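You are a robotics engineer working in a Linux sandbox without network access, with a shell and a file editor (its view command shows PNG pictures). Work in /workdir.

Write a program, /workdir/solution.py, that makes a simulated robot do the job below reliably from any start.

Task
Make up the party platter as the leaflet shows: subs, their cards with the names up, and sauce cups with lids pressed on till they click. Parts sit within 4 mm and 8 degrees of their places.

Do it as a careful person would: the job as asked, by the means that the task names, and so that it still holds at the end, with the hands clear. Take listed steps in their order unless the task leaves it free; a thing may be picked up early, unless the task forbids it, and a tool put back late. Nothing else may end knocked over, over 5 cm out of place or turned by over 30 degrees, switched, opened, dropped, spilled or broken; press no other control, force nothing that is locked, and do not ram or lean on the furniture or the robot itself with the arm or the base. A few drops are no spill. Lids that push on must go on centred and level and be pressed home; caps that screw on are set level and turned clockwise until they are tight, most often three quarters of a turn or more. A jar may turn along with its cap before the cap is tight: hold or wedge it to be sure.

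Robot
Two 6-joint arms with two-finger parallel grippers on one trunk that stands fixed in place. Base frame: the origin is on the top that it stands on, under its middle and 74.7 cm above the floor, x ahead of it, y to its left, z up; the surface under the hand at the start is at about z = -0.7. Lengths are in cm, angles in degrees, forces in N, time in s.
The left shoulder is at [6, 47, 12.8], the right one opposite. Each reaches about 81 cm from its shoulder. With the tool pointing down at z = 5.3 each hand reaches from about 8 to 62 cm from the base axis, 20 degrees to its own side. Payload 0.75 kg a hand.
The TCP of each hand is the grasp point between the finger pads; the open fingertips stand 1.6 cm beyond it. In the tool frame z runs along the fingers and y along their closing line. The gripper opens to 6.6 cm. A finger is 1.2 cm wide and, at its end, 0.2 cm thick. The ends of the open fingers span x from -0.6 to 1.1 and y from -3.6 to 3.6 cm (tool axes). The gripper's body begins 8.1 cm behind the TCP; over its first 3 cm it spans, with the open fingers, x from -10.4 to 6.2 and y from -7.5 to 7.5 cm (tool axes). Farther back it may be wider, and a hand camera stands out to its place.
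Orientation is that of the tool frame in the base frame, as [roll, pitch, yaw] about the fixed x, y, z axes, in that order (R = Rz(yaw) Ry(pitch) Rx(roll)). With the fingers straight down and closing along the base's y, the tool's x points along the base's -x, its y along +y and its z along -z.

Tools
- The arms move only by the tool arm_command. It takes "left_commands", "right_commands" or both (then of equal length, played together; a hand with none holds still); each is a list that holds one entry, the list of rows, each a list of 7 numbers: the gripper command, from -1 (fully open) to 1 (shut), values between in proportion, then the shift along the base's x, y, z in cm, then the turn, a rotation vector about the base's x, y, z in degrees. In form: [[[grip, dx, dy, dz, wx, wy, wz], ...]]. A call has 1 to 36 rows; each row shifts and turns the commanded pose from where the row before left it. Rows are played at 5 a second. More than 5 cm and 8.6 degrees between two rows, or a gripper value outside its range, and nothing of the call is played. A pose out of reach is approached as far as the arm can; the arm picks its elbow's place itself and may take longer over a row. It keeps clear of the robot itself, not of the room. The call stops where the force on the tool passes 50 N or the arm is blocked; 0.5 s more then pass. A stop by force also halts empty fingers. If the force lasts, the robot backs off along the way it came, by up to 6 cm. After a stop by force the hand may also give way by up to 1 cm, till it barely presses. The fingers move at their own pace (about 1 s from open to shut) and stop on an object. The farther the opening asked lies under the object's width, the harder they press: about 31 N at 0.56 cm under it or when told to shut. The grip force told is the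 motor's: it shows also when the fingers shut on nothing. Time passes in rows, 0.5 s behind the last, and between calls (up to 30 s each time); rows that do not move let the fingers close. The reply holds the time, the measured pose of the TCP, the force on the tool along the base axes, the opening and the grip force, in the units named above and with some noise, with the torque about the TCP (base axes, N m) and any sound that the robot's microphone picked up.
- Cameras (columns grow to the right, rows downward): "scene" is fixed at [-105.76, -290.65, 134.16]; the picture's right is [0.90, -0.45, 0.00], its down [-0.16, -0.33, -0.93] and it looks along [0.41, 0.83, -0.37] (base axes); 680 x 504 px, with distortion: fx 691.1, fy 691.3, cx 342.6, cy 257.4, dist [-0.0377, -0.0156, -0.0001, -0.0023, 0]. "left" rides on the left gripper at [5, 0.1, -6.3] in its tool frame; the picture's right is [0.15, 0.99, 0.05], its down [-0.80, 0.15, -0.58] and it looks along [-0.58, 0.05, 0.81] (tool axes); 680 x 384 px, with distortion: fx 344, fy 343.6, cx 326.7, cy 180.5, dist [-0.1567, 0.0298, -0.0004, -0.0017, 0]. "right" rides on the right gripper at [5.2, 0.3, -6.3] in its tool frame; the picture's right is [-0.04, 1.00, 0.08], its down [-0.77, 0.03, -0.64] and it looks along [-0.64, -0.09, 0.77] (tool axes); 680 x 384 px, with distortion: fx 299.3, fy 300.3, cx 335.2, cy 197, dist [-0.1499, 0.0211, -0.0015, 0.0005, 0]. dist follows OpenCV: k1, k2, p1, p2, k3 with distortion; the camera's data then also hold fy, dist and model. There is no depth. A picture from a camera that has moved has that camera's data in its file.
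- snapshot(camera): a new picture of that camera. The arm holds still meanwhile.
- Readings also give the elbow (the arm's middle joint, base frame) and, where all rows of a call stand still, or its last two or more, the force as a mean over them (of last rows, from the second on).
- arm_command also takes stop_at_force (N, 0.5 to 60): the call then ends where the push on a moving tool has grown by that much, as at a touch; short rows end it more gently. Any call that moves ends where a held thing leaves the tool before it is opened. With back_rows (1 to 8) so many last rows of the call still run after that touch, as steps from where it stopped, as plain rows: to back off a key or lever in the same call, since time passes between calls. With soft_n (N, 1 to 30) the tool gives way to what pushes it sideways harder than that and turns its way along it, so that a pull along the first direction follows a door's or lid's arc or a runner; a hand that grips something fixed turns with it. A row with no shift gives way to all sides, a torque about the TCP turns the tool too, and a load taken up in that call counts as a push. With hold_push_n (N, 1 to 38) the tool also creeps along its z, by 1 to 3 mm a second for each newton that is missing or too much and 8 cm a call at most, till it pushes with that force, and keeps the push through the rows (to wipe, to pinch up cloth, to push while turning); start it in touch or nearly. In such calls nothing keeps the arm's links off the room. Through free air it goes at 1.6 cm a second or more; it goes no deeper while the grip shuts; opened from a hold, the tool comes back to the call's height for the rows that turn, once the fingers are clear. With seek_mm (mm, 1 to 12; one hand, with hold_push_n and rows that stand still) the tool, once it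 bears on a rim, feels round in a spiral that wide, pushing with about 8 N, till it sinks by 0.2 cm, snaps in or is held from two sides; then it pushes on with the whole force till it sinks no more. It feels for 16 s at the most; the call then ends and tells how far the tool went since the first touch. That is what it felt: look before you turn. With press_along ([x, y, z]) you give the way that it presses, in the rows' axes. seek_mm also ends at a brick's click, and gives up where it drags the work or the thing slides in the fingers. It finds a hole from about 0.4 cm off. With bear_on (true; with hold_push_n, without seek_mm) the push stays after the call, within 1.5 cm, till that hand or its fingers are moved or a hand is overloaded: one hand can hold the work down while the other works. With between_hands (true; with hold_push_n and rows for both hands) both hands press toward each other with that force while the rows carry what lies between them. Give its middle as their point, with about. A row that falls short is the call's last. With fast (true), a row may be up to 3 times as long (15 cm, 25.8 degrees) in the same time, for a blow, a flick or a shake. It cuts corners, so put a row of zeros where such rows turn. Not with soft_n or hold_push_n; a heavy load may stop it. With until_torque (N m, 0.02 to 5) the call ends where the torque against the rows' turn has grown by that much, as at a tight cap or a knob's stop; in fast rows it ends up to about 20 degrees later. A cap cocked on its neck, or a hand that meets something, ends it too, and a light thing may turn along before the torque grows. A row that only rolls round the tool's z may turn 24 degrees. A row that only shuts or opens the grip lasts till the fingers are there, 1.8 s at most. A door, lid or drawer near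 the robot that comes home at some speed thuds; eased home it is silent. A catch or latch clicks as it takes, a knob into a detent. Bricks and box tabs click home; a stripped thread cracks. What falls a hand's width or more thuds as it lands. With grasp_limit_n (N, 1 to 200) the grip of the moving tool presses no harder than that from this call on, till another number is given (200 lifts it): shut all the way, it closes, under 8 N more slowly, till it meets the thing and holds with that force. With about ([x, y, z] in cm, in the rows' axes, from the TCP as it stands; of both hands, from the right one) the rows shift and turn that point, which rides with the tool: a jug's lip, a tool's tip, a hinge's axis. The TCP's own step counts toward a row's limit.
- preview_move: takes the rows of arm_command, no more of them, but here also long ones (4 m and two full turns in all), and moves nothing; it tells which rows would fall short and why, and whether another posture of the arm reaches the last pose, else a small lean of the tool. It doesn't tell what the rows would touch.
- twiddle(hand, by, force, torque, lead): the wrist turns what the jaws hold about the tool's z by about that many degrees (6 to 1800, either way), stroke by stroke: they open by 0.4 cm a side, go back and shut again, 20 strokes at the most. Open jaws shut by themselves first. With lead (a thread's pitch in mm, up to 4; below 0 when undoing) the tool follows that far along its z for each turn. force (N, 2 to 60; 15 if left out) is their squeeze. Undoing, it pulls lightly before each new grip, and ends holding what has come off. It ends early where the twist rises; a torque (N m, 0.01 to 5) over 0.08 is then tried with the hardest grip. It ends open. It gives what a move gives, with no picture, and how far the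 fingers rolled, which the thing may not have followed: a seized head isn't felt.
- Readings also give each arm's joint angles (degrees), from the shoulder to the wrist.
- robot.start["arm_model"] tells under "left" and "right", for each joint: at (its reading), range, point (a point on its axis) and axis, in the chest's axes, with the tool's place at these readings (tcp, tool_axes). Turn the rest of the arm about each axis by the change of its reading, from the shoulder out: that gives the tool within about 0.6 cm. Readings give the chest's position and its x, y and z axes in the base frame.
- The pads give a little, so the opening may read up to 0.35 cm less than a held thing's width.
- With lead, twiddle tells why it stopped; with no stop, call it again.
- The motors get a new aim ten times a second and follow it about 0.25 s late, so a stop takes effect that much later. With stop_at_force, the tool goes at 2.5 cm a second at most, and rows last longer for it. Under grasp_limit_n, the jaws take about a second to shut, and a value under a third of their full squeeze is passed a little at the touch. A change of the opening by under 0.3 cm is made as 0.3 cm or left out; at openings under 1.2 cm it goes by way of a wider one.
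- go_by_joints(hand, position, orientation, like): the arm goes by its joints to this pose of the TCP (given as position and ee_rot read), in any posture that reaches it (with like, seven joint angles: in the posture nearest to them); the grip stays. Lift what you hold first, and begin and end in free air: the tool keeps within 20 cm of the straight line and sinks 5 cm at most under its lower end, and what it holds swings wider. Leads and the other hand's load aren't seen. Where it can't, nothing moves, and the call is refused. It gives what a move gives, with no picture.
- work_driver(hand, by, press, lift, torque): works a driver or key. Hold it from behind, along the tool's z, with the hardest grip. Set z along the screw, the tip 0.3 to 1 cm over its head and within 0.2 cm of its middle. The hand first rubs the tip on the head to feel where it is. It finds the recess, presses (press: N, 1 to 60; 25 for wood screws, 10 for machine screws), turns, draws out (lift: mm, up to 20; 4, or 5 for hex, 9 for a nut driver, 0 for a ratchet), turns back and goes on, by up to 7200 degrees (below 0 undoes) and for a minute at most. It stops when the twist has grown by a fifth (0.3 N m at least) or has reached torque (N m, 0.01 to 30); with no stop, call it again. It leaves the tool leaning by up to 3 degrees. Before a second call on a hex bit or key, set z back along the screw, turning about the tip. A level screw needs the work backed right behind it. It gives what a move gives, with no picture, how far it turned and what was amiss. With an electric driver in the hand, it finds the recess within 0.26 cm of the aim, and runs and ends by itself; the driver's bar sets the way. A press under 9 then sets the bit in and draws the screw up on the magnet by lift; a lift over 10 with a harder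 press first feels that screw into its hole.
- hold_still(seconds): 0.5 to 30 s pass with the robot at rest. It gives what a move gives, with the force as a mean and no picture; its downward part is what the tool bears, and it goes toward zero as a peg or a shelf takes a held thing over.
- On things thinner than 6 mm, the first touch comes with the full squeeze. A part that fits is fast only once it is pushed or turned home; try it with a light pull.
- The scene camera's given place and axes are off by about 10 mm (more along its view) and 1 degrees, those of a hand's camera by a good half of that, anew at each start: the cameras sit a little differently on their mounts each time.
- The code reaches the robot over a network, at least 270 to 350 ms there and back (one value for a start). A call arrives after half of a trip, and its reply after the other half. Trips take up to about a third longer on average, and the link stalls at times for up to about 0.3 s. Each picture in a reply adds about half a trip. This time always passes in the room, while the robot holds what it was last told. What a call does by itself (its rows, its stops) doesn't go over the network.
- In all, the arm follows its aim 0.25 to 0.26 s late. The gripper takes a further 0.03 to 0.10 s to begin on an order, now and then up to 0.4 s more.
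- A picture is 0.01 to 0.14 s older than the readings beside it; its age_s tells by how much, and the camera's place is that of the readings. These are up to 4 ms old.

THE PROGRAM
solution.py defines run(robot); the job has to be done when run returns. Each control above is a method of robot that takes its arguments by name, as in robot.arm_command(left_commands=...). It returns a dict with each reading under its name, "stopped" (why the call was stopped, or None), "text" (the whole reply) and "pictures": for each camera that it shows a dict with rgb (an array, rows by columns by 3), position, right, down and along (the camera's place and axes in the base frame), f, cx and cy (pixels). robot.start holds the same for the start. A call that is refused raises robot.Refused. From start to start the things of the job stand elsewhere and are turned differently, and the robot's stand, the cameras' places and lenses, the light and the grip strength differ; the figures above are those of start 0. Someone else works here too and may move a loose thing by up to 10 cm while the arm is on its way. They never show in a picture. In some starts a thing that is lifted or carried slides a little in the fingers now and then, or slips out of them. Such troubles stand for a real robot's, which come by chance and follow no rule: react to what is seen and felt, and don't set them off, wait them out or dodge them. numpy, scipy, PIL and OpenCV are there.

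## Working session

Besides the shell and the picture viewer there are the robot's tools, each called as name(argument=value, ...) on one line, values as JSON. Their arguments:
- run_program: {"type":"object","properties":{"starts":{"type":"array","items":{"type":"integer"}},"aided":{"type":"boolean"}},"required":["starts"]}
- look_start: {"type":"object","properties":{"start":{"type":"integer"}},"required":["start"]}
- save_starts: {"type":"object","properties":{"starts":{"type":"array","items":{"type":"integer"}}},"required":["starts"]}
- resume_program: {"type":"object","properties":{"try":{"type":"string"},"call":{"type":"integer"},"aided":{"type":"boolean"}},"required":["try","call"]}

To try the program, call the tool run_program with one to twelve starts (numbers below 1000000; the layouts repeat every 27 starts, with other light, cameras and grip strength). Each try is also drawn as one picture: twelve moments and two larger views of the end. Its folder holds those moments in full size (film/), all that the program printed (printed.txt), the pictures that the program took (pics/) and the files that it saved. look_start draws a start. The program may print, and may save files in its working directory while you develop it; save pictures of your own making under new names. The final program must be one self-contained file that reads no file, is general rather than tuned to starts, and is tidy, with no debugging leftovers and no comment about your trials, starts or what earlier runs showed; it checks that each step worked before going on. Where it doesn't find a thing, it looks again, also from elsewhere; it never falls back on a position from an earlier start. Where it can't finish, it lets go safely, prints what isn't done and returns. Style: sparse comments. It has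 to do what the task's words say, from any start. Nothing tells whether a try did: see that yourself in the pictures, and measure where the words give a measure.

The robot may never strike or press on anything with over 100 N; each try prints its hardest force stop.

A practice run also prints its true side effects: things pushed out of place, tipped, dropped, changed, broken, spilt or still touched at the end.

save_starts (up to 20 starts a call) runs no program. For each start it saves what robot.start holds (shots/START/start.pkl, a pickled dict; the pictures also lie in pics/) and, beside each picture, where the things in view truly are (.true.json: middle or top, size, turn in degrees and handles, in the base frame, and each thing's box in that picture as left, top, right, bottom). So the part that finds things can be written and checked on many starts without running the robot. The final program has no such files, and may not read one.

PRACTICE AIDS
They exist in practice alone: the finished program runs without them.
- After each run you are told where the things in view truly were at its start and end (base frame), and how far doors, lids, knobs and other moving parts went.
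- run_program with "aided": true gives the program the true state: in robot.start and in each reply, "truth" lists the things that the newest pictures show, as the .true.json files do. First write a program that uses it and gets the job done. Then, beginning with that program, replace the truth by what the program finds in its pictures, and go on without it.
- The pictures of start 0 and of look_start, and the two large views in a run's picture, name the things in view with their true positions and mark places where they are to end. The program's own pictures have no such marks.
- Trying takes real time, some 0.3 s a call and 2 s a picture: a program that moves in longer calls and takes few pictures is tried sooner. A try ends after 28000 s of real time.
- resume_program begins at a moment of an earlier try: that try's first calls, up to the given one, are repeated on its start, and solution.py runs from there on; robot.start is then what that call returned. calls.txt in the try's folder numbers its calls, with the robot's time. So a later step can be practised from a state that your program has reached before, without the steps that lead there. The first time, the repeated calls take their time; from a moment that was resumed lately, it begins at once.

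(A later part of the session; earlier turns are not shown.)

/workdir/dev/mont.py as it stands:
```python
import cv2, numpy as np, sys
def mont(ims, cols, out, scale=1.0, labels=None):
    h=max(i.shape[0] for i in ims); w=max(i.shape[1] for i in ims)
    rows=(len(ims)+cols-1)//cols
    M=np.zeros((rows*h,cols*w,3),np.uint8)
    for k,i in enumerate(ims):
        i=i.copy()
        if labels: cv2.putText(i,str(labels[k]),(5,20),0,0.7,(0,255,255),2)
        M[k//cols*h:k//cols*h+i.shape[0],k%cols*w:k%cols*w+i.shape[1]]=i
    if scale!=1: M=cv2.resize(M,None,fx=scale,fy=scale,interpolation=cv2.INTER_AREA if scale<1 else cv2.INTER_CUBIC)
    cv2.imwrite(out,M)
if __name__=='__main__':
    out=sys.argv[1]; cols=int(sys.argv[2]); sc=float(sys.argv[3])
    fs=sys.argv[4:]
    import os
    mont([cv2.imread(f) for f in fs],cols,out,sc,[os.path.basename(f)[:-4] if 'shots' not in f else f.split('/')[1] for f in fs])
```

```bash
cd /workdir && cat src/f_plan.py src/g_survey.py
```

```text
# ---------------------------------------------------------------- planning

class Failure(Exception):
    pass


def gaps(points, radii, solids):
    """For each set of spheres and each solid, the least distance between them, up to 6."""
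    found = np.full((len(points), len(solids)), 6.0)
    low, high = points - radii[:, None] - 6, points + radii[:, None] + 6
    lowest, highest = low.min(1), high.max(1)
    for k, solid in enumerate(solids):
        extent = np.abs(solid.T[:3, :3]) @ solid.half
        near = np.all((lowest < solid.T[:3, 3] + extent) & (highest > solid.T[:3, 3] - extent), 1)
        if near.any():
            found[near, k] = np.minimum((solid.distance(points[near]) - radii).min(1), 6)
    return found


def backed(T, by):
    return T @ pose(-by * UP)


class Leg:
    """One pick and put. Without a stop, the part is handed to the other arm."""

    COST = 4.0

    def __init__(self, cost, part, arm, grasp, stop, last):
        self.cost, self.part, self.arm, self.grasp, self.stop, self.last = cost, part, arm, grasp, stop, last


class Planner:
    """Knows what stands where, and finds grasps, ways and places to look from."""

    PARK = (-4, 22, 22, 0, -20)

    def __init__(self, robot):
        self.arms = [Arm(robot, name) for name in HANDS]
        self.platter = Platter(pose((0, 0, 1.2)), 0.96)
        self.parts, self.fixtures, self.rack, self.board = [], [], {}, None

    def other(self, arm):
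        return self.arms[arm is self.arms[0]]

    def robot_solids(self):
        return [Solid(pose(), (5.5, 5.5, 5), 5.5), Solid(pose(), (3.5, 3.5, 70), 3.5)] + [
            Solid(pose(arm.kin.shoulder * [1, 1, 0]), half, rounding)
            for arm in self.arms for half, rounding in (((10.5, 11, 0.1), 0), ((8, 8, 15), 8))]

    def fences(self):
        """The room's walls may stand anywhere beyond the things."""
        far = np.array([part.at for part in self.parts] + [(64, 53, 0), (64, -56, 0)])
        return [Solid(pose(way * ((far @ way).max() + 60)), (50, 50, 90) + 99 * np.abs(np.cross(way, UP)))
                for way in map(heading, (0, 90, -90))]

    def obstacles(self, but=None):
        loose = [part.solid() for part in self.parts if part is not but and all(part is not arm.load for arm in self.arms)]
        return loose + [self.platter.solid()] + self.fixtures + list(self.rack.values()) + self.fences()

    def strain(self, arm, Ts, part=None, width=None, margin=0.0, spare=1.0):
        """How awkward each pose of the hand is; infinite where it can't be had."""
        cost = np.full(len(Ts), np.inf)
        ok = Ts[:, 2, 2] < -0.55
        for probe in (Ts, shifted(Ts, 3 * UP), backed(Ts, 5)):
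            if ok.any():
                ok[ok] = arm.reaches(probe[ok], 0.9 * spare, 10 * spare)
        if ok.any():
            Ts = Ts[ok]
            points, radii = arm.spheres(Ts, width, loaded=part is None)
            room = np.c_[gaps(points, radii, self.obstacles(part)),
                         (points[..., 2] - radii)[:, radii > 1].min(1) - self.platter.table] - margin
            lean = np.degrees(np.arccos(np.clip(-Ts[:, 2, 2], -1, 1)))
            cost[ok] = (lean / 32) ** 2 + 5 * np.minimum(Ts[:, 2, 0], 0) ** 2 + (arm.motor(Ts)[:, 5] / 220) ** 2 \
                + np.exp((np.linalg.norm(arm.kin.wrist(Ts), axis=1) - 60) / 1.5) \
                + np.where(room < -0.6, np.inf, 2 * np.exp(-np.maximum(room, -1) / 0.35)).sum(1)
        return cost

    def grip_costs(self, part, poses, width):
        """By pose of the part, arm, grasp and turn that leaves the part looking alike."""
        Ts = np.array(poses)[:, None, None] @ part.turns() @ part.grasps()[:, None]
        return np.stack([self.strain(arm, Ts.reshape(-1, 4, 4), part, width).reshape(Ts.shape[:3]) for arm in self.arms], 1)

    def stops(self, part):
        """Poses in which the part can be set down on its way."""
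        if isinstance(part, Card):
            return []
        spots = level_grid((9, 50), (-42, 42.1), self.platter.table, 1.5).reshape(-1, 3)
        room = np.min([solid.distance(spots * [1, 1, 0] + solid.T[2, 3] * UP * (solid.T[2, 3] < 6))
                       for solid in self.obstacles(part) + [self.board]], 0) - np.hypot(*part.half[:2])
        chosen = []
        for k in np.argsort(np.abs(spots[:, 1]) / 3 - np.minimum(room, 3)):
            if room[k] > 0.5 and len(chosen) < 12 and all(
                    np.linalg.norm(spots[k] - spot) > 4 + abs(spot[1]) / 6 for spot in chosen):
                chosen.append(spots[k])
        if isinstance(part, Round):
            return [pose(spot + part.half[2] * UP) for spot in chosen]
        lying = [pose(part.half[2] * UP, rot_z(yaw)) for yaw in range(0, 180, 22)]
        on_end = [pose(part.half[0] * UP, rot_z(yaw) @ rot_y(90)) for yaw in range(0, 360, 30)]
        over_wells = [self.platter.T @ pose(np.multiply(well, part.scale)) @ lying[0] for well in Platter.WELLS]
        return [shifted(T, spot) for spot in chosen for T in lying + on_end * int(part.T[2, 2] < 0.8)] + [
            T for T in over_wells if all(other.solid().distance(T[:3, 3]) > 4.3 * part.scale for other in self.parts)]

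    def route(self, part, goal):
        """The first leg of the best way to bring the part to the goal."""
        here = self.grip_costs(part, [part.T], part.opening)[0]
        first, stops = here.min(2), [goal]
        there = self.grip_costs(part, stops, part.opening - 0.6).min(3)
        if (first + there).min() > Leg.COST + 1 and (more := self.stops(part)):
            stops += more
            there = np.r_[there, self.grip_costs(part, more, part.opening).min(3)]
        to_go = np.r_[0, np.full(len(stops) - 1, np.inf)]
        for _ in range(3):
            onward = (there + to_go[:, None, None]).min(0)
            to_go[1:] = Leg.COST + (there + onward).min((1, 2))[1:]
        totals = first + there + to_go[:, None, None]
        if isinstance(part, Card):
            totals = np.r_[totals, [first + Card.GIVING + Leg.COST + (there[0] + Card.TAKING).min(1)[::-1, None]]]
            stops.append(None)
        stop, arm, grasp = np.unravel_index(totals.argmin(), totals.shape)
        return Leg(totals.min(), part, self.arms[arm], part.turns()[here[arm, grasp].argmin()] @ part.grasps()[grasp],
                   stops[stop], stop == 0)

    def raised(self, arm, T, level):
        points, radii = arm.spheres(T[None])
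        return arm.drawn_in(shifted(T, max(level - (points[0, :, 2] - radii).min(), 0) * UP), 0.7)

    def travel(self, arm, T):
        """Goes up, over the things and down."""
        d = difference(T, arm.T)
        if np.hypot(*d[:2]) < 2.5 and np.linalg.norm(d[3:]) < 14:
            return arm.glide(T, 1.0)
        solids = self.obstacles() + self.other(arm).solids()
        tops = [part.solid().corners()[:, 2].max() for part in self.parts
                if part.seat is None and part is not arm.load and not isinstance(part, Card)]
        level, ways = max(tops + [self.platter.table + 3.5]) + 2.0, []
        for higher, inward in ((0, 0), (2.5, 0), (5.5, 0), (2.5, 7), (5.5, 7), (9, 0), (5.5, 14), (9, 14), (5.5, -8), (9, 22)):
            A, B = (self.raised(arm, end, level + higher) for end in (arm.T, T))
            over = np.array([A] + arm.arc(A, B, inward))
            room = gaps(*arm.spheres(over), solids).min(1)
            ways.append((np.sum(np.maximum(2 - room, 0) ** 2) + 5 * np.sum(~arm.reaches(over, 0.3, 3.0)) + 0.1 * len(ways), over))
            if ways[-1][0] < 0.1 * len(ways):
                break
        over = min(ways, key=lambda way: way[0])[1]
        ends = [[arm.drawn_in(P, 0.5) for P in arm.line(end, pose([*end[:2, 3], top[2, 3]], end), 2.0)]
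                for end, top in ((arm.T, over[0]), (T, over[-1]))]
        arm.follow(ends[0] + list(over) + ends[1][::-1] + [T])

    def vantage(self, arm, point, distance, dislike=None, margin=2.0):
        """A pose from which the hand's camera shows the point. dislike gives further costs of poses."""
        Ts = np.array([arm.aimed_at(point, distance * farther, downward(yaw, pitch)) for farther in (1, 1.35, 1.8)
                       for yaw in range(0, 360, 20) for pitch in (-28, -12, 0, 15, 30)])
        cost = self.strain(arm, Ts, margin=margin) / 3 + np.repeat([0, 1, 2.5], len(Ts) // 3)
        cost += np.exp(5 - 1.3 * gaps(*arm.spheres(Ts), self.other(arm).solids()).min(1))
        cost += np.abs(arm.motor(Ts) - arm.q).max(1) / 300 + (dislike(Ts) if dislike else 0)
        return Ts[cost.argmin()], cost.min()

    def park(self, arm):
        if np.linalg.norm(difference(arm.T, arm.spot(*self.PARK))) > 8:
            self.travel(arm, arm.spot(*self.PARK))


# ---------------------------------------------------------------- getting to know the table

class Survey(Planner):
    """Looks the table over, calibrates both arms on the platter and finds the parts."""

    WANTED = [(Sub, f, 2) for f in FLAVOURS] + [(Card, f, 1) for f in FLAVOURS] + [(Cup, None, 4), (Lid, None, 4)]
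    ROUND = ((-5, 18, 21, -35, -25), (0, 27, 24, -65, -15), (0, 42, 22, -50, -12), (0, 44, 22, 0, -8), (22, 44, 22, 0, -8),
             (24, 28, 23, 0, -22), (12, 15, 21, 0, -28), (42, 15, 21, 0, -28), (72, 15, 21, 0, -28), (95, 22, 22, 0, -22),
             (72, 28, 23, 0, -22), (48, 28, 23, 0, -22), (45, 42, 22, 0, -12), (70, 40, 22, 0, -12))
    ANGLES = ((0, 25, 0, 26), (-45, 20, -10, 21), (-85, 0, 15, 24), (-10, -8, 20, 27),
              (15, 0, -20, 20), (50, 15, 10, 25), (90, -5, -15, 21), (130, -15, -10, 24))

    def __init__(self, robot):
        super().__init__(robot)
        self.views, self.sights, self.fingers = [], [], {name: [] for name in HANDS}

    def look_from(self, arm, T):
        arm.follow(arm.arc(arm.T, T))
        self.views.append(arm.look())
        return self.views[-1]

    def swing_back(self, arm):
        arm.follow(arm.arc(arm.T, arm.spot(*self.PARK)))

    def adjust(self):
        calibrate(self.arms, self.platter, self.sights, self.fingers)
        for view in self.views:
            self.arms[HANDS.index(view.hand)].locate(view)

    def count(self, arm):
        return sum(view.hand == arm.name for view, _, _ in self.sights)

    def sight(self, arm, view):
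        fit = self.platter.lock(view, self.platter.T, tries=4) if self.count(arm) else self.platter.search(view)
        if fit.hits > 100 and fit.share > 0.85:
            if not self.sights:
                self.platter.T = pose(fit.T[:3, 3], rot_z(bearing(fit.T[:3, 0])))
            fit.T = inv(view.T) @ fit.T
            self.sights.append((view, fit, self.platter.scale))
            self.adjust()

    def study_platter(self, arm):
        earlier = [view for view in self.views if view.hand == arm.name]
        for farther in (0, 4):
            for yaw, pitch, roll, distance in self.ANGLES:
                centre = self.platter.T[:3, 3]
                R = downward(bearing(centre - arm.kin.shoulder) - arm.side * yaw, pitch, -arm.side * roll)
                T = arm.drawn_in(arm.aimed_at(centre, distance + farther, R), 2.5)
                T[0, 3], T[2, 3] = min(T[0, 3], 42), max(T[2, 3], 14)
                if arm.reaches(T):
                    self.sight(arm, self.look_from(arm, T))
            if self.count(arm) >= 5:
                break
        else:
            raise Failure(f"the {arm.name} hand can't make out the platter")
        for view in earlier:
            if view.sees(apply(self.platter.T, Platter.HOLLOWS.points)).mean() > 0.3:
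                self.sight(arm, view)
        x, y, _ = self.platter.T[:3, 3]
        self.look_from(arm, arm.drawn_in(pose((min(x + 4, 44), y + arm.side * 5, 20), downward(0, 22)), 2))
        self.swing_back(arm)

    def get_bearings(self):
        for arm in self.arms:
            arm.glide(arm.drawn_in(shifted(arm.T, max(24 - arm.T[2, 3], 0) * UP)))
            for arm.asked, out in ((2.5, 30), (4.5, 26), (OPEN, 22)):
                self.look_from(arm, arm.spot(5, out, 22, 0, -20))
            self.fingers[arm.name] = measure_mount(arm, self.views[-3:])
        self.adjust()
        for arm in self.arms:
            for spot in self.ROUND:
                self.look_from(arm, arm.spot(*spot))
            if arm is self.arms[0]:
                self.swing_back(arm)
        self.platter.T = black_oblong(self.views, self.platter.scale, self.platter.T[2, 3])
        for arm in self.arms[::-1]:
            self.study_platter(arm)
        self.leaflet = Leaflet(self.views, self.platter)
        self.fixtures = self.robot_solids() + [self.leaflet.solid()]
        self.board = find_board(self.views, self.platter, self.leaflet)

    def on_table(self, point):
        near = min(np.hypot(*(point - arm.kin.shoulder)[:2]) for arm in self.arms) < 76
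        return near and point[0] > -8 and not self.leaflet.hides(point)

    def search(self, kind, flavour, views, within=lambda point: True):
        return kind.search(views, self.platter.scale, self.platter.table, lambda p: self.on_table(p) and within(p), flavour)

    def look_round(self, variant):
        """New pictures of the whole table."""
        views = []
        for arm in self.arms:
            self.park(self.other(arm))
            for swing, out, z, yaw, pitch in self.ROUND:
                T = arm.spot(swing + 5 * variant, out + 3 * (-1) ** variant, z, yaw + 20 * (-1) ** variant, pitch)
                if self.strain(arm, T[None])[0] < 6:
                    self.travel(arm, T)
                    views.append(arm.look())
        return views

    def count_parts(self):
        found = distinct([part for kind, flavour, _ in self.WANTED for part in self.search(kind, flavour, self.views)])
        self.parts = sum(([part for part in found if isinstance(part, kind) and part.flavour == flavour][:number]
                          for kind, flavour, number in self.WANTED), [])
        self.rack = {part: part.share_of_rack() for part in self.parts if isinstance(part, Card)}
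        if cups := [part for part in self.parts if isinstance(part, Cup)]:
            for cup, sauce in zip(cups, name_by_colour([cup.colour for cup in cups], SAUCES)):
                cup.flavour = sauce
        return len(self.parts) == sum(number for _, _, number in self.WANTED)

    def take_stock(self):
        for variant in (1, 2, 3):
            if self.count_parts() or variant == 3:
                break
            self.views += self.look_round(variant)

    def look_at(self, point, distance, dislike=None, arm=None):
        """A picture of the place, by the given arm or else by the one that gets there best."""
        arm = arm or min(self.arms, key=lambda a: np.linalg.norm(point - a.kin.shoulder))
        if not self.other(arm).load:
            self.park(self.other(arm))
        T, cost = self.vantage(arm, point, distance, dislike)
        if cost > 60:
            raise Mishap("there is nowhere to look from")
        self.travel(arm, T)
        return arm.look()

    def read_leaflet(self):
        plan = self.leaflet.read_plan(self.views)
        for distance, arm in itertools.product((22, 30), self.arms[::-1]):
            if not plan:
                view = self.look_at(self.leaflet.plan_at()[:3, 3], distance, lambda Ts: 4 * Ts[:, 0, 0], arm)
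                plan = self.leaflet.read_plan([view])
        if not plan:
            raise Failure("the leaflet can't be read")
        return plan

    def visible(self, view, but=None):
        hiding = [part.solid() for part in self.parts if part is not but and not isinstance(part, Lid)]
        return view.without(hiding + self.arms[view.hand == HANDS[0]].solids())

    def confirm(self, part, views):
        """Whether the part shows about where it is thought to be; if so its pose is brought up to date."""
        fit = fit_edges([self.visible(view, part) for view in views], part.model, part.T, part.PLAY, (22, 14, 9, 6, 5))
        if good := fit.least_share > 0.6 and fit.hits > 20:
            part.T, part.fit = fit.T, fit
        return good

    def pick_out(self, part, views, radius):
        old = part.at[:2].copy()
        for find in distinct(self.search(type(part), part.flavour, views, lambda p: np.linalg.norm(p[:2] - old) < radius)):
            known = any(np.linalg.norm(find.at - other.at) < 3 for other in self.parts if other is not part)
            if not known and not (isinstance(part, Cup) and np.linalg.norm(find.colour - part.colour) > 0.2):
                part.T, part.fit, part.seat = find.T, find.fit, None
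                return True
        return False

    def find_again(self, part):
        point, views = np.r_[part.at[:2], self.platter.table + 2], []
        for distance in (20, 22, 25, 28):
            seen_from = np.array([view.tool[:3, 0] for view in views] + [np.zeros(3)])
            views.append(self.look_at(point, distance, lambda Ts: 2 * (Ts[:, :3, 0] @ seen_from.T).max(1)))
            if len(views) > 1 and self.pick_out(part, views, 22):
                return
        if not any(self.pick_out(part, self.look_round(variant), 200) for variant in (0, 1)):
            raise Failure(f"the {part} is nowhere to be seen")

    def platter_in(self, view, least=25):
        """The platter's pose as this view has it, if it shows where it is thought to be."""
        fit = fit_edges([self.visible(view)], self.platter.model, self.platter.T,
                        (0.7, 0.7, 0.1, 0.3, 0.3, 1.5), (20, 14, 9, 6, 4, 3))
        return fit.T if fit.share > 0.62 and fit.hits > least else None

    def move_platter(self, T):
        self.platter.T = pose((*T[:2, 3], self.platter.T[2, 3]), rot_z(bearing(T[:3, 0])))
        for part in self.parts:
            if part.seat is not None:
                part.T = self.platter.T @ part.seat

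    def find_platter_again(self):
        arms = [arm for arm in self.arms if not arm.load]
        for distance, way, arm in itertools.product((25, 31), (0, 70, -70), arms):
            view = self.look_at(self.platter.T[:3, 3], distance, lambda Ts: Ts[:, :3, 0] @ heading(way), arm)
            old = self.platter.T
            for guess in (lambda: old, lambda: self.platter.lock(view, old).T, lambda: self.platter.search(view).T):
                self.move_platter(guess())
                if (T := self.platter_in(view, 70)) is not None:
                    return self.move_platter(T)
            self.move_platter(old)
        raise Failure("the platter can't be found again")
```

```bash
cd /workdir && cat src/h_hands.py src/i_job.py src/x_harness.py
```

```text
# ---------------------------------------------------------------- handling

class Hands(Survey):
    """Picks parts up and puts them down, looking before each move that has to be exact."""

    def close_on(self, arm, part, grasp, side_view):
        """From the standoff: looks, goes in and grips."""
        arm.settle(backed(part.T @ grasp, part.STANDOFF), 0.15, 1)
        before = part.T
        if not self.confirm(part, [arm.look(), side_view]):
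            raise Mishap(f"the {part} isn't between the fingers")
        if isinstance(part, Round):
            part.T = pose(part.at, before)
        T = part.T @ grasp
        if not arm.reaches(T, 0.3, 2.0):
            raise Mishap(f"the {part} lies out of reach")
        arm.glide(backed(T, part.STANDOFF - 0.5), 0.5)
        arm.settle(backed(T, part.STANDOFF - 0.5))
        arm.glide(T, 0.5, free=False, rest=2)
        if (inv(arm.T) @ T)[2, 3] > 0.45:
            raise Mishap(f"the fingers don't get round the {part}")
        arm.jaws(0, part.SQUEEZE)
        width = 2 * np.abs(grasp[:3, 1]) @ part.half if isinstance(part, Coloured) else 2 * part.half[0]
        if not max(width - 0.65, 0.04) < arm.width < width + 0.55:
            raise Mishap(f"the {part} wasn't gripped")
        arm.load, arm.hold = part, inv(arm.T) @ part.T
        arm.hold[1, 3] = 0

    def pick(self, arm, part, grasp, side_view):
        self.travel(arm, backed(part.T @ grasp, part.STANDOFF))
        self.close_on(arm, part, grasp, side_view)
        part.seat = None
        arm.glide(shifted(arm.T, 2.5 * UP), 0.7)

    def release(self, arm):
        part, arm.load = arm.load, None
        arm.jaws(min(arm.width + (1.2 if arm.width > 1 else 1.8), OPEN))
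        arm.glide(backed(arm.T, part.STANDOFF), 0.8)

    def carry(self, arm, target, above):
        Ts = target @ arm.load.turns() @ inv(arm.hold)
        costs = self.strain(arm, Ts, arm.load, arm.width + 1, spare=0.4)
        if costs.min() > 60:
            raise Mishap(f"the {arm.load} can't be put down as it is held")
        T = shifted(Ts[costs.argmin()], above * UP)
        if np.linalg.norm(difference(T, arm.T) / np.repeat([5, 20], 3)) > 1:
            self.park(self.other(arm))
        self.travel(arm, T)
        arm.settle(T, 0.15, 1)

    @staticmethod
    def turned_like(part, target):
        Ts = target @ part.turns()
        return Ts[np.sum(Ts[:, :3, :3] * part.T[:3, :3], (1, 2)).argmax()]

    def check_hold(self, arm, views):
        """Sees how the load sits in the fingers, which it may have slid or swung in."""
        part, tool = arm.load, views[0].tool
        spread = (0.3, 0.3, 0.3, 3, 3, 0.01 if isinstance(part, Round) else 3)
        best, views = Fit(tool @ arm.hold), [self.visible(view, part) for view in views]
        for drop, swing in itertools.product((0, 0.5, 1.0), (0, 12, -12)):
            T = shifted(tool @ pose(R=rot_y(swing)) @ arm.hold, -drop * UP)
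            fit = fit_edges(views, part.model, T, spread, (16, 10, 6, 5))
            best = fit if fit.merit > 1.1 * best.merit else best
            if best.least_share > 0.72:
                break
        if best.share < 0.45:
            raise Mishap(f"the {part} doesn't show in the hand")
        part.T, arm.hold = best.T, inv(tool) @ best.T

    @staticmethod
    def lower(arm, T, step=0.25):
        arm.glide(T, step, free=False, rest=2)
        return arm.T[2, 3] - T[2, 3] < 0.42

    def set_aside(self, arm, stop):
        self.carry(arm, stop, 1.5)
        self.check_hold(arm, [arm.look(), self.watch(self.other(arm), arm.load)])
        T = self.turned_like(arm.load, stop) @ inv(arm.hold)
        arm.glide(shifted(T, 0.6 * UP), 0.5)
        self.lower(arm, T)
        self.release(arm)

    def watch(self, arm, part):
        """A look at what the other hand holds, from where little hides it and across that hand's own view."""
        holder = self.other(arm)
        marks, own = part.solid().corners()[::3, None], unit((holder.T @ holder.mount)[:3, 3] - part.at)
        solids = holder.solids() + [p.solid() for p in self.parts if 0 < np.linalg.norm(p.at - part.at) < 16]

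        def dislike(Ts):
            eyes = (Ts @ arm.mount)[:, :3, 3]
            rays = marks + (eyes[:, None, None] - marks) * np.linspace(0.1, 0.8, 12)[:, None]
            hidden, way = np.min([solid.distance(rays) for solid in solids], (0, 3)) < 0, unit(eyes - part.at)
            return 7 * hidden.mean(1) + 3 * (way @ own) ** 2 - part.BROADSIDE * np.abs(way @ part.T[:3, 1])

        return self.look_at(part.at, 19, dislike, arm)

    def align(self, own, across):
        """Ties two views together by the platter. Gives its pose as the hand that took the first is to meet it."""
        platter, seen = self.platter_in(own), self.platter_in(across)
        if platter is None or seen is None:
            return seen if platter is None else platter
        across.T = platter @ inv(seen) @ across.T
        return platter

    def hover(self, arm, place):
        """Brings the load over its place and looks with both hands. Gives the platter's pose."""
        for _ in range(3):
            self.carry(arm, self.platter.T @ place.T, place.depth + 1.2)
            views = [self.watch(self.other(arm), arm.load), arm.look()][::-1]
            platter = self.align(*views)
            self.check_hold(arm, views)
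            if platter is not None:
                return platter
            self.park(self.other(arm))
            self.park(arm)
            self.find_platter_again()
        raise Mishap("the platter doesn't show")

    def set_in(self, arm, place):
        """Lowers the load into its hollow or onto its cup."""
        for _ in range(3):
            platter = self.hover(arm, place)
            T = self.turned_like(arm.load, platter @ place.T) @ inv(arm.hold)
            above = shifted(T, (place.depth + 0.25) * UP)
            arm.glide(above, 0.3)
            arm.settle(above, 0.05)
            if self.lower(arm, shifted(T, place.depth / 2 * UP)) and self.lower(arm, T):
                return self.release(arm)
        raise Mishap(f"the {arm.load} doesn't go into its place")

    def hand_over(self, giver, goal):
        card, taker = giver.load, self.other(giver)
        Ts = np.array([pose((x, y, self.platter.table + 16), rot_z(yaw))
                       for x in (22, 28, 34) for y in (-5, 0, 5) for yaw in range(0, 360, 15)])
        options = []
        for grasp, later in zip(card.grasps(), self.grip_costs(card, [goal], 1.8)[0, self.arms.index(taker)].min(1) + Card.TAKING):
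            grasp = card.turns()[int(grasp[0, 2] * inv(giver.hold)[0, 2] > 0)] @ grasp
            costs = later + self.strain(giver, Ts @ inv(giver.hold)) + self.strain(taker, Ts @ grasp, card, card.opening) / 3
            options.append((costs.min(), Ts[costs.argmin()], grasp))
        cost, T, grasp = min(options, key=lambda option: option[0])
        if cost > 60:
            raise Mishap(f"the {card} can't be handed over")
        self.travel(giver, T @ inv(giver.hold))
        side_view = self.watch(taker, card)
        self.check_hold(giver, [giver.look(), side_view])
        taker.asked = card.opening
        self.travel(taker, backed(card.T @ grasp, 12))
        taker.glide(backed(card.T @ grasp, card.STANDOFF), 1.5)
        self.close_on(taker, card, grasp, side_view)
        self.release(giver)
        giver.glide(backed(giver.T, 8), 2)
        self.park(giver)
        return taker

    def peck(self, arm, target, offsets):
        """Feels for the slot with one corner of the card, then rocks the card upright and home."""
        card = arm.load
        side = 1 if inv(arm.hold)[0, 3] > 0 else -1
        hold, (hx, _, hz), depth = arm.hold, card.half, Platter.DEPTH * card.scale
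        slot = backed(self.turned_like(card, target), hz - depth)

        def at(inset, aside, height, tilt):
            corner = pose((side * (hx - inset), aside, height), rot_y(side * tilt))
            return slot @ corner @ pose((-side * hx, 0, hz)) @ inv(hold)

        def short_of(start, *stages):
            path = []
            for *end, rows in stages:
                path += [at(*key) for key in np.linspace(start, end, rows + 1)[1:]]
                start = end
            arm.follow(path, rest=2, free=False)
            return card.at[2] - (path[-1] @ hold)[2, 3]

        for y in offsets:
            over, inside = (0.6, y, 0.3, 9), (0.6, y, -0.55, 9)
            arm.glide(at(*over), 0.4)
            arm.settle(at(*over), 0.03, 2)
            if short_of(over, (*inside, 6)) < 0.28:
                rocked = short_of(inside, (-0.3, y, -0.6, 9, 5), (-0.3, y, -0.65, 0, 8)) < 0.4
                return rocked and short_of((-0.3, y, -0.65, 0), (-0.05, y, -depth, 0, 4)) < 0.35
        return False

    def slot_in(self, arm, place):
        card = arm.load
        for spacing in (0.06, 0.09, 0.05, 0.12, 0.07) * 2:
            if self.peck(arm, self.hover(arm, place) @ place.T, spacing * np.array([0, 1, -1, 2, -2, 3, -3])):
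                views = [arm.look(), self.other(arm).look()]
                platter = self.align(*views)
                self.check_hold(arm, views)
                if platter is not None and place.holds(inv(platter) @ card.T):
                    return self.release(arm)
            arm.glide(shifted(arm.T, 1.5 * UP), 0.5)
        raise Mishap(f"the {card} doesn't go into its slot")

    def press(self, arm, lid):
        """Pushes on the middle of the lid with shut fingertips, harder and harder till it clicks."""
        top = lid.at + lid.half[2] * UP
        R = arm.T[:3, :3]
        T = pose(top - R @ (TIP - [np.clip(5 * R[2, 0], -0.5, 0.5), 0, 0]), R)
        arm.jaws(0, 200)
        arm.glide(shifted(T, 0.4 * UP), 0.5)
        arm.settle(shifted(T, 0.4 * UP))
        arm.glide(T, 0.2, free=False)
        for force in (5, 10, 15, 21, 27, 33, 39):
            if not arm.clicked:
                arm.follow([shifted(T, -0.15 * UP)], rest=2, free=False, push=force)
        arm.follow([T, T] + arm.line(T, shifted(T, 2 * UP), 0.7))
        arm.asked = OPEN
        return arm.clicked


# ---------------------------------------------------------------- the job

class Place:
    """Where a part belongs, in the platter's frame. A lid's place follows its cup's."""

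    def __init__(self, kind, flavour, point, scale, under=None):
        self.kind, self.flavour, self.under, self.part = kind, flavour, under, None
        self.depth = (kind.HALF[2] if under else Platter.DEPTH) * scale
        self.bed = pose(np.multiply(point, scale) + (kind.HALF[2] * scale - self.depth) * UP)

    def __str__(self):
        return f"lid of the {self.under}" if self.under else f"{self.flavour} {self.kind.__name__.lower()}"

    @property
    def T(self):
        if not self.under:
            return self.bed
        cup = self.under.part
        return pose((*cup.seat[:2, 3], self.under.bed[2, 3] + cup.half[2]))

    def holds(self, seat):
        off = seat[:3, 3] - self.T[:3, 3]
        turned = abs(wrap(bearing(seat[:3, 0]), 180)) if issubclass(self.kind, Coloured) else 0
        return np.hypot(*off[:2]) < 0.3 and abs(off[2]) < 0.35 and max(turned, angle_between(seat[:3, 2], UP)) < 6


class Job(Hands):
    def plan_steps(self):
        (columns, sauces), scale = self.read_leaflet(), self.platter.scale
        subs = [[Place(Sub, f, point, scale) for point in Platter.POCKETS[columns.index(f)]] for f in FLAVOURS]
        cards = [Place(Card, f, Platter.SLOTS[columns.index(f)], scale) for f in FLAVOURS]
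        cups = [Place(Cup, f, Platter.WELLS[sauces.index(f)], scale) for f in SAUCES]
        return subs + [cards] + [[cup] for cup in cups] + [[Place(Lid, None, (0, 0, 0), scale, cup)] for cup in cups]

    def best_leg(self, place):
        spare = [p for p in self.parts if isinstance(p, place.kind) and p.flavour == place.flavour and p.seat is None]
        if not spare:
            raise Failure(f"no {place} was found")
        return min((self.route(part, self.platter.T @ place.T) for part in spare), key=lambda leg: leg.cost)

    def check_seat(self, arm, part, place):
        part.T = self.turned_like(part, self.platter.T @ place.T)
        views = [arm.look(), self.other(arm).look()]
        platter = self.align(*views)
        if platter is None or not self.confirm(part, views):
            raise Mishap(f"the {part} doesn't show in its place")
        seat = inv(platter) @ part.T
        if not place.holds(seat):
            raise Mishap(f"the {part} sits askew")
        self.move_platter(platter)
        return seat

    def make_leg(self, leg, place):
        arm, part, before = leg.arm, leg.part, leg.part.T
        arm.asked = OPEN
        side_view = self.look_at(part.at, 15, lambda Ts: 3 * (Ts[:, :3, 1] @ (before @ leg.grasp)[:3, 1]) ** 2, arm)
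        if not self.confirm(part, [side_view]):
            return self.find_again(part)
        if isinstance(part, Round):
            part.T = pose(part.at, before)
        leg = self.route(part, self.platter.T @ place.T)
        if leg.cost > 200:
            raise Mishap(f"there is no way to take the {part}")
        arm, leg.arm.asked = leg.arm, part.opening
        self.park(self.other(arm))
        self.pick(arm, part, leg.grasp, side_view)
        if leg.stop is None:
            arm = self.hand_over(arm, self.platter.T @ place.T)
        elif not leg.last:
            return self.set_aside(arm, leg.stop)
        arm.clicked = False
        (self.slot_in if isinstance(part, Card) else self.set_in)(arm, place)
        if isinstance(part, Lid):
            if not self.press(arm, part):
                raise Mishap(f"the {place} didn't click")
            part.seat = place.T
        else:
            part.seat = self.check_seat(arm, part, place)
        place.part = part

    def let_go(self):
        """Sets down whatever the hands hold."""
        for arm in self.arms:
            if arm.load and arm.width > min(arm.load.half) and (stops := self.stops(arm.load)):
                drop = arm.load.solid().corners()[:, 2].min() - self.platter.table
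                Ts = np.array([shifted(arm.T, (*(stop[:2, 3] - arm.load.at[:2]), -drop)) for stop in stops])
                costs = self.strain(arm, Ts, arm.load)
                if costs.min() < 60:
                    self.travel(arm, shifted(Ts[costs.argmin()], 1.5 * UP))
                    self.lower(arm, Ts[costs.argmin()])
            arm.load = None
            if arm.asked == 0:
                arm.jaws(min(arm.width + 2, OPEN))

    def fill(self, place):
        for _ in range(12):
            try:
                self.let_go()
                self.make_leg(self.best_leg(place), place)
            except Mishap as mishap:
                print(f"Trying again: {mishap}")
            if place.part:
                return
        raise Failure(f"the {place} couldn't be put in place")

    def work(self, steps):
        for step in steps:
            while empty := [place for place in step if not place.part]:
                self.fill(max(empty, key=lambda place: self.best_leg(place).cost))
        for arm in self.arms:
            self.park(arm)


import pickle, time, sys, os, traceback
class Spy:
    def __init__(s, robot):
        s.robot, s.start, s.n, s.last, s.time = robot, robot.start, 0, [], 0
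        s.log = open('log.txt', 'w', 1)
    def __getattr__(s, n):
        if n == 'Refused': return s.robot.Refused
        def f(**k):
            r = getattr(s.robot, n)(**k); s.n += 1
            if r.get('truth'): s.last = r['truth']
            s.time = r.get('time_s') or s.time
            heard = r['text'].partition('heard:')[2].partition('\n')[0]
            if r['stopped'] or heard or 'out of reach' in r['text']: print(s.n, '  !!' if r['stopped'] or 'snap' not in heard else '  ', r['stopped'], heard, 'out of reach' in r['text'] or '')
            print(s.n, n, {a: (len(b[0]), round(b[0][0][0], 2)) if 'commands' in a else b for a, b in k.items()}, r['stopped'], ' | '.join(l for l in r['text'].split('\n') if not l.startswith(('chest', 'left_elbow', 'right_elbow'))), file=s.log)
            return r
        return f

class Pk(pickle.Pickler):
    def persistent_id(s, o):
        if isinstance(o, Spy): return 'spy'
        if isinstance(o, type) and globals().get(o.__name__) is o and o.__module__ == Spy.__module__: return o.__name__
class Unpk(pickle.Unpickler):
    def persistent_load(s, n): return s.spy if n == 'spy' else globals()[n]

def instrument(spy, job, steps):
    os.makedirs('ov', exist_ok=True); os.makedirs('ck', exist_ok=True)
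    rec = open('rec.pkl', 'wb')
    def truth(p, T):
        kind = type(p).__name__.lower(); tp = [t for t in spy.last if 'platter' in t['name']]
        if tp and not hasattr(job, 'gauge'): job.gauge = job.platter.solid().T[:3, 3] - tp[0]['centre']
        g = getattr(job, 'gauge', 0)
        t = min((t for t in spy.last if t['name'].endswith(kind) and (kind == 'platter' or t['name'].startswith(p.flavour or ''))), key=lambda t: np.linalg.norm(t['centre'] - T[:3, 3]), default=None)
        if not t: return ''
        return f"| err {T[:3, 3] - g - t['centre']} yaw {wrap(bearing(T[:3, 0]) - t['yaw'], 180) * (not isinstance(p, Round)):.0f} tilt {angle_between(T[:3, 2], UP):.0f}/{t['tilt']}"
    look0 = Arm.look
    def look(a):
        v = look0(a); v.n = spy.n; return v
    Arm.look = look
    fit0, last = fit_edges, []
    def fe(views, model, T, *a, **k):
        f = fit0(views, model, T, *a, **k); last.append((views, model, T, f)); del last[:-12]; return f
    globals()['fit_edges'] = fe
    def fitlog(name):
        f0 = getattr(Job, name)
        def f(s, *a, **k):
            last.clear()
            try: return f0(s, *a, **k)
            finally:
                if last:
                    views, model, _, fit = max(last, key=lambda l: l[3].merit); T = last[0][2]; p = getattr(model, '__self__', None) or a[0]
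                    print(spy.n, '   ', name, p if isinstance(p, Part) else '', views[0].hand[0], len(last), fit.hits, round(fit.share, 2), difference(fit.T, T), truth(p, fit.T @ pose(-0.89 * p.scale * UP) if p is job.platter else fit.T))
                    for v in views:
                        im = np.ascontiguousarray(v.rgb[..., ::-1])
                        for TT, col in ((T, (255, 0, 255)), (fit.T, (255, 255, 0))):
                            for e, *_ in model(v, apply(inv(TT), v.T[:3, 3])):
                                P = apply(TT, e.points)
                                for q in v.project(P)[v.sees(P)]: cv2.circle(im, tuple(np.round(q * 8).astype(int)), 9, col, -1, cv2.LINE_AA, 3)
                        cv2.imwrite(f'ov/{v.n:04d}_{name}.jpg', im)
                    Pk(rec).dump(dict(name=name, n=spy.n, part=p, T0=T, fit=fit, truth=spy.last, gauge=getattr(job, 'gauge', 0), platter=job.platter, parts=job.parts,
                                      views=[{k: (cv2.imencode('.png', x)[1] if k == 'free' else x) for k, x in v.__dict__.items() if k not in ('layers', 'grey', 'rgb')} for v in views])); rec.flush()
        setattr(Job, name, f)
    for name in FITS: fitlog(name)
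    def say(name, fmt):
        f0 = getattr(job, name)
        def f(s, *a, **k):
            t = fmt(*a, **k)
            if t is not None: print(spy.n, name, t)
            return f0(*a, **k)
        setattr(Job, name, f)
    def leg(l, place):
        keep = job.views, job.sights; job.views = job.sights = []
        with open(f'ck/{spy.n}.pkl', 'wb') as o: Pk(o).dump((job, steps, spy.n))
        job.views, job.sights = keep
        return f'== {place} {l.arm.name} cost {l.cost:.1f} last {l.last} at {l.part.at} lean {angle_between((l.part.T @ l.grasp)[:3, 2], -UP):.0f} t {spy.time}'
    say('make_leg', leg)
    for name in ('find_again', 'find_platter_again', 'hand_over', 'look_round', 'set_aside'): say(name, lambda *a, **k: '')
    say('release', lambda a: f'w {a.width}')
    follow0 = Arm.follow
    def follow(a, path, rest=1, free=True, push=0.0, **k):
        follow0(a, path, rest, free, push, **k)
        d = difference(a.T, path[-1])
        if not free or np.linalg.norm(d[:3]) > 0.7: print(spy.n, '      move' + ' OFF' * free, len(path), d, 'F', a.force.round(), push or '')
    Arm.follow = follow

def final(spy, job, steps):
    seen = {}
    for arm in job.arms:
        job.look_at(job.platter.T[:3, 3], 26, None, arm)
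        for t in spy.last: seen[t['name'], tuple(t['centre'])] = t
    for arm in job.arms: job.park(arm)
    tp = [t for t in seen.values() if 'platter' in t['name']][0]; P = inv(pose(tp['centre'], rot_z(tp['yaw']))); out = []
    for place in sum(steps, []):
        bed = (place.under or place).bed[:3, 3]; nm = place.kind.__name__.lower()
        t = min((t for t in seen.values() if t['name'].endswith(nm) and t['name'].startswith(place.flavour or '')), key=lambda t: np.linalg.norm(apply(P, t['centre']) - bed), default=None)
        out.append(t and f"{nm}{np.linalg.norm((apply(P, t['centre']) - bed)[:2]) * 10:.0f}" + (f"/t{t['tilt']}" if t['tilt'] > 3 else ''))
    print('FINAL', *out)

FITS = ('confirm', 'check_hold', 'platter_in')
def run(robot):
    np.set_printoptions(precision=2, suppress=True, linewidth=200)
    real = sys.stdout; sys.stdout = open('out.txt', 'w', 1); spy = Spy(robot); t0 = time.time()
    try:
        if RESUME:
            u = Unpk(open(RESUME, 'rb')); u.spy = spy; job, steps, spy.n = u.load()
        else:
            job = Job(spy); job.get_bearings(); job.take_stock(); steps = job.plan_steps()
            print('scale', round(job.platter.scale, 3), len(job.parts), 'parts')
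        instrument(spy, job, steps)
        job.work(steps)
        print('DONE', spy.n, spy.time, round(time.time() - t0), round(time.process_time())); print('DONE', file=real)
        if spy.last: final(spy, job, steps)
    except Exception as e:
        traceback.print_exc(file=sys.stdout); print('FAILED', repr(e), file=real)
```

```bash
cd /workdir && tail -70 runs/023_start0/out.txt && ls runs/023_start0/ov | tail -30 && ls dev && cat dev/ed.py
```

```text
401     confirm veggie card r 1 98 0.63 [-0.06  0.22  0.38 -0.73  1.38 -0.36] | err [-0.21  0.36  0.45] yaw -0 tilt 2/5
Trying again: the veggie card doesn't show in its place
401 make_leg == veggie card right cost 0.2 last True at [ 47.12 -14.15   3.58] lean 0 t 759.5
404     confirm veggie card r 1 182 1.0 [ 0.26 -0.05 -0.02  0.22  5.2   0.03] | err [0.11 0.08 0.05] yaw 0 tilt 5/5
406     confirm veggie card r 1 253 0.97 [ 0.01  0.01 -0.12 -0.27  1.19 -0.06] | err [ 0.12  0.09 -0.07] yaw 0 tilt 6/5
409       move 6 [-0.06 -0.11 -0.1  -0.23  0.12  0.26] F [-2. -2.  0.] 
416     platter_in  r 1 36 0.92 [-0.02 -0.12  0.05  0.08  0.08 -0.28] | err [-0.01 -0.    0.05] yaw 1 tilt 0/0
416     platter_in  l 1 11 1.0 [-0.05 -0.07 -0.    0.01  0.   -0.32] | err [-0.04  0.04 -0.  ] yaw 1 tilt 0/0
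416     check_hold veggie card r 1 139 0.98 [0.   0.06 0.02 0.56 0.01 0.39] | err [ 0.19  0.22 -0.04] yaw 1 tilt 1/0
420       move 6 [-0.06 -0.03 -0.   -0.11  0.21 -0.14] F [-1. -1.  1.] 
421       move 13 [-0.06  0.03 -0.12 -0.23  0.03  0.17] F [ 7.  6. -0.] 
422       move 4 [-0.06  0.05 -0.09 -0.11  0.03  0.14] F [ 7.  6. -1.] 
424     platter_in  r 1 26 0.9 [-0.05 -0.09  0.03  0.05 -0.02 -0.24] | err [-0.04 -0.08  0.03] yaw 1 tilt 0/0
424     platter_in  l 1 12 1.0 [-0.05 -0.01  0.    0.01  0.   -0.32] | err [-0.04  0.    0.  ] yaw 1 tilt 0/0
424     check_hold veggie card r 1 131 0.96 [ 0.01 -0.03  0.03 -0.53 -0.21 -0.04] | err [ 0.14  0.1  -0.08] yaw 1 tilt 1/1
424 release w 0.15
428     platter_in  r 1 53 0.91 [-0.03 -0.13  0.03 -0.08  0.03 -0.3 ] | err [-0.02 -0.11  0.03] yaw 1 tilt 0/0
428     platter_in  l 1 12 1.0 [-0.05  0.01  0.01 -0.01  0.01 -0.28] | err [-0.05  0.02  0.01] yaw 1 tilt 0/0
428     confirm veggie card r 1 151 1.0 [-0.17 -0.07 -0.1  -0.19  1.25 -0.32] | err [ 0.08  0.17 -0.03] yaw 1 tilt 1/0
428 make_leg == marinara cup right cost 0.9 last True at [ 28.84 -60.51   0.91] lean 0 t 810.1
431     confirm marinara cup r 1 48 1.0 [-0.    0.    0.    0.01 -0.04  0.  ] | err [ 0.57 -0.12  0.  ] yaw 0 tilt 0/0
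433     confirm marinara cup r 1 138 0.96 [-0.01 -0.01 -0.03 -0.15  0.02  0.  ] | err [ 0.56 -0.12 -0.03] yaw 0 tilt 0/0
436       move 5 [ 0.04  0.07  0.04 -0.24 -0.04 -0.23] F [-0. -1.  2.] 
444     platter_in  r 1 14 1.0 [-0.    0.07  0.02  0.04  0.01 -0.01] | err [-0.03 -0.04  0.02] yaw 1 tilt 0/0
444     platter_in  l 1 35 0.45 [ 0.46  0.15  0.05 -0.03  0.06  0.17] | err [0.43 0.04 0.05] yaw 1 tilt 0/0
444     check_hold marinara cup r 1 94 0.86 [-0.04  0.01  0.02  0.54 -0.01  0.  ] | err [-0.07 -0.07  0.04] yaw 0 tilt 0/0
446 find_platter_again 
448     platter_in  l 1 50 0.94 [-0.    0.06 -0.01  0.02 -0.   -0.  ] | err [-0.02 -0.05 -0.01] yaw 1 tilt 0/0
448     platter_in  l 1 14 0.18 [-0.29 -0.38  0.01  0.03  0.05 -0.6 ] | err [2.59 0.66 0.01] yaw -0 tilt 0/0
448     platter_in  l 1 14 0.18 [-0.29 -0.38  0.01  0.03  0.05 -0.6 ] | err [2.59 0.66 0.01] yaw -0 tilt 0/0
450     platter_in  l 1 45 0.85 [-0.    0.03  0.05  0.07 -0.01 -0.12] | err [-0.02 -0.08  0.05] yaw 1 tilt 0/0
450     platter_in  l 1 44 0.85 [ 0.02  0.02  0.05  0.07 -0.01  0.07] | err [-0.02 -0.08  0.05] yaw 1 tilt 0/0
450     platter_in  l 1 44 0.85 [ 0.02  0.02  0.05  0.07 -0.01  0.07] | err [-0.02 -0.08  0.05] yaw 1 tilt 0/0
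452     platter_in  l 1 60 1.0 [-0.    0.11  0.01  0.02  0.06  0.04] | err [-0.03 -0.    0.01] yaw 1 tilt 0/0
452     platter_in  l 1 21 0.34 [-0.12 -0.04 -0.03 -0.21 -0.02 -0.57] | err [ 1.59  0.09 -0.03] yaw 1 tilt 0/0
452     platter_in  l 1 21 0.34 [-0.12 -0.04 -0.03 -0.21 -0.02 -0.57] | err [ 1.59  0.09 -0.03] yaw 1 tilt 0/0
454     platter_in  l 1 69 0.96 [-0.02  0.07  0.    0.03 -0.02  0.01] | err [-0.04 -0.05  0.  ] yaw 1 tilt 0/0
454     platter_in  l 1 69 0.96 [ 0.    0.    0.    0.03 -0.02  0.02] | err [-0.04 -0.05  0.  ] yaw 1 tilt 0/0
454     platter_in  l 1 69 0.96 [ 0.    0.    0.    0.03 -0.02  0.02] | err [-0.04 -0.05  0.  ] yaw 1 tilt 0/0
456     platter_in  l 1 50 0.85 [ 0.04  0.04  0.02  0.02  0.02 -0.08] | err [ 0.01 -0.08  0.02] yaw 1 tilt 0/0
456     platter_in  l 1 50 0.85 [0.06 0.09 0.02 0.02 0.02 0.33] | err [ 0.01 -0.08  0.02] yaw 1 tilt 0/0
456     platter_in  l 1 50 0.85 [0.06 0.09 0.02 0.02 0.02 0.33] | err [ 0.01 -0.08  0.02] yaw 1 tilt 0/0
458     platter_in  l 1 56 0.92 [ 0.01  0.07 -0.03 -0.   -0.08  0.04] | err [-0.01 -0.04 -0.03] yaw 1 tilt 0/0
458     platter_in  l 1 56 0.93 [-0.    0.01 -0.03 -0.   -0.08  0.03] | err [-0.01 -0.04 -0.03] yaw 1 tilt 0/0
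458     platter_in  l 1 56 0.93 [-0.    0.01 -0.03 -0.   -0.08  0.03] | err [-0.01 -0.04 -0.03] yaw 1 tilt 0/0
Traceback (most recent call last):
  File "solution.py", line 2034, in run
    job.work(steps)
    ~~~~~~~~^^^^^^^
  File "solution.py", line 1921, in work
    self.fill(max(empty, key=lambda place: self.best_leg(place).cost))
    ~~~~~~~~~^^^^^^^^^^^^^^^^^^^^^^^^^^^^^^^^^^^^^^^^^^^^^^^^^^^^^^^^^
  File "solution.py", line 1911, in fill
    self.make_leg(self.best_leg(place), place)
    ~~~~~~~~~~~~~^^^^^^^^^^^^^^^^^^^^^^^^^^^^^
  File "solution.py", line 1993, in f
    return f0(*a, **k)
  File "solution.py", line 1884, in make_leg
    (self.slot_in if isinstance(part, Card) else self.set_in)(arm, place)
    ~~~~~~~~~~~~~~~~~~~~~~~~~~~~~~~~~~~~~~~~~~~~~~~~~~~~~~~~~^^^^^^^^^^^^
  File "solution.py", line 1723, in set_in
    platter = self.hover(arm, place)
  File "solution.py", line 1717, in hover
    self.find_platter_again()
    ~~~~~~~~~~~~~~~~~~~~~~~^^
  File "solution.py", line 1993, in f
    return f0(*a, **k)
  File "solution.py", line 1598, in find_platter_again
    raise Failure("the platter can't be found again")
<run_path>.Failure: the platter can't be found again
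0400_confirm.jpg
0400_platter_in.jpg
0401_confirm.jpg
0401_platter_in.jpg
0404_confirm.jpg
0406_confirm.jpg
0415_check_hold.jpg
0415_platter_in.jpg
0416_check_hold.jpg
0416_platter_in.jpg
0423_check_hold.jpg
0423_platter_in.jpg
0424_check_hold.jpg
0424_platter_in.jpg
0427_confirm.jpg
0427_platter_in.jpg
0428_confirm.jpg
0428_platter_in.jpg
0431_confirm.jpg
0433_confirm.jpg
0443_check_hold.jpg
0443_platter_in.jpg
0444_check_hold.jpg
0444_platter_in.jpg
0448_platter_in.jpg
0450_platter_in.jpg
0452_platter_in.jpg
0454_platter_in.jpg
0456_platter_in.jpg
0458_platter_in.jpg
cal.pkl
chk.py
col1.py
common.py
cover.py
crops.py
det1.py
ed.py
fg1.py
fg2.py
fits2.pkl
lay.py
leaf1.py
mont.py
ortho.py
ov.py
pl1.py
pl2.py
pl3.py
pl4.py
plan1.py
sag.py
sag2.py
shape.py
shape2.py
stock.py
sub1.py
t.py
t2.py
def sub(f,a,b,n=1):
    f='/workdir/src/'+f; t=open(f).read(); assert t.count(a)==n,(f,a,t.count(a)); open(f,'w').write(t.replace(a,b))
def between(f,a,b,new):
    f='/workdir/src/'+f; t=open(f).read(); assert t.count(a)==1,(f,a,t.count(a)); i=t.index(a); j=t.index(b,i+1) if b else len(t); open(f,'w').write(t[:i]+new+t[j:])
```

```bash
cd /workdir && python3 dev/mont.py /tmp/m.png 2 1 runs/023_start0/ov/0443_platter_in.jpg runs/023_start0/ov/0444_platter_in.jpg runs/023_start0/ov/0448_platter_in.jpg runs/023_start0/ov/0454_platter_in.jpg runs/023_start0/ov/0427_platter_in.jpg runs/023_start0/ov/0428_platter_in.jpg
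```

```text
(no output)
```

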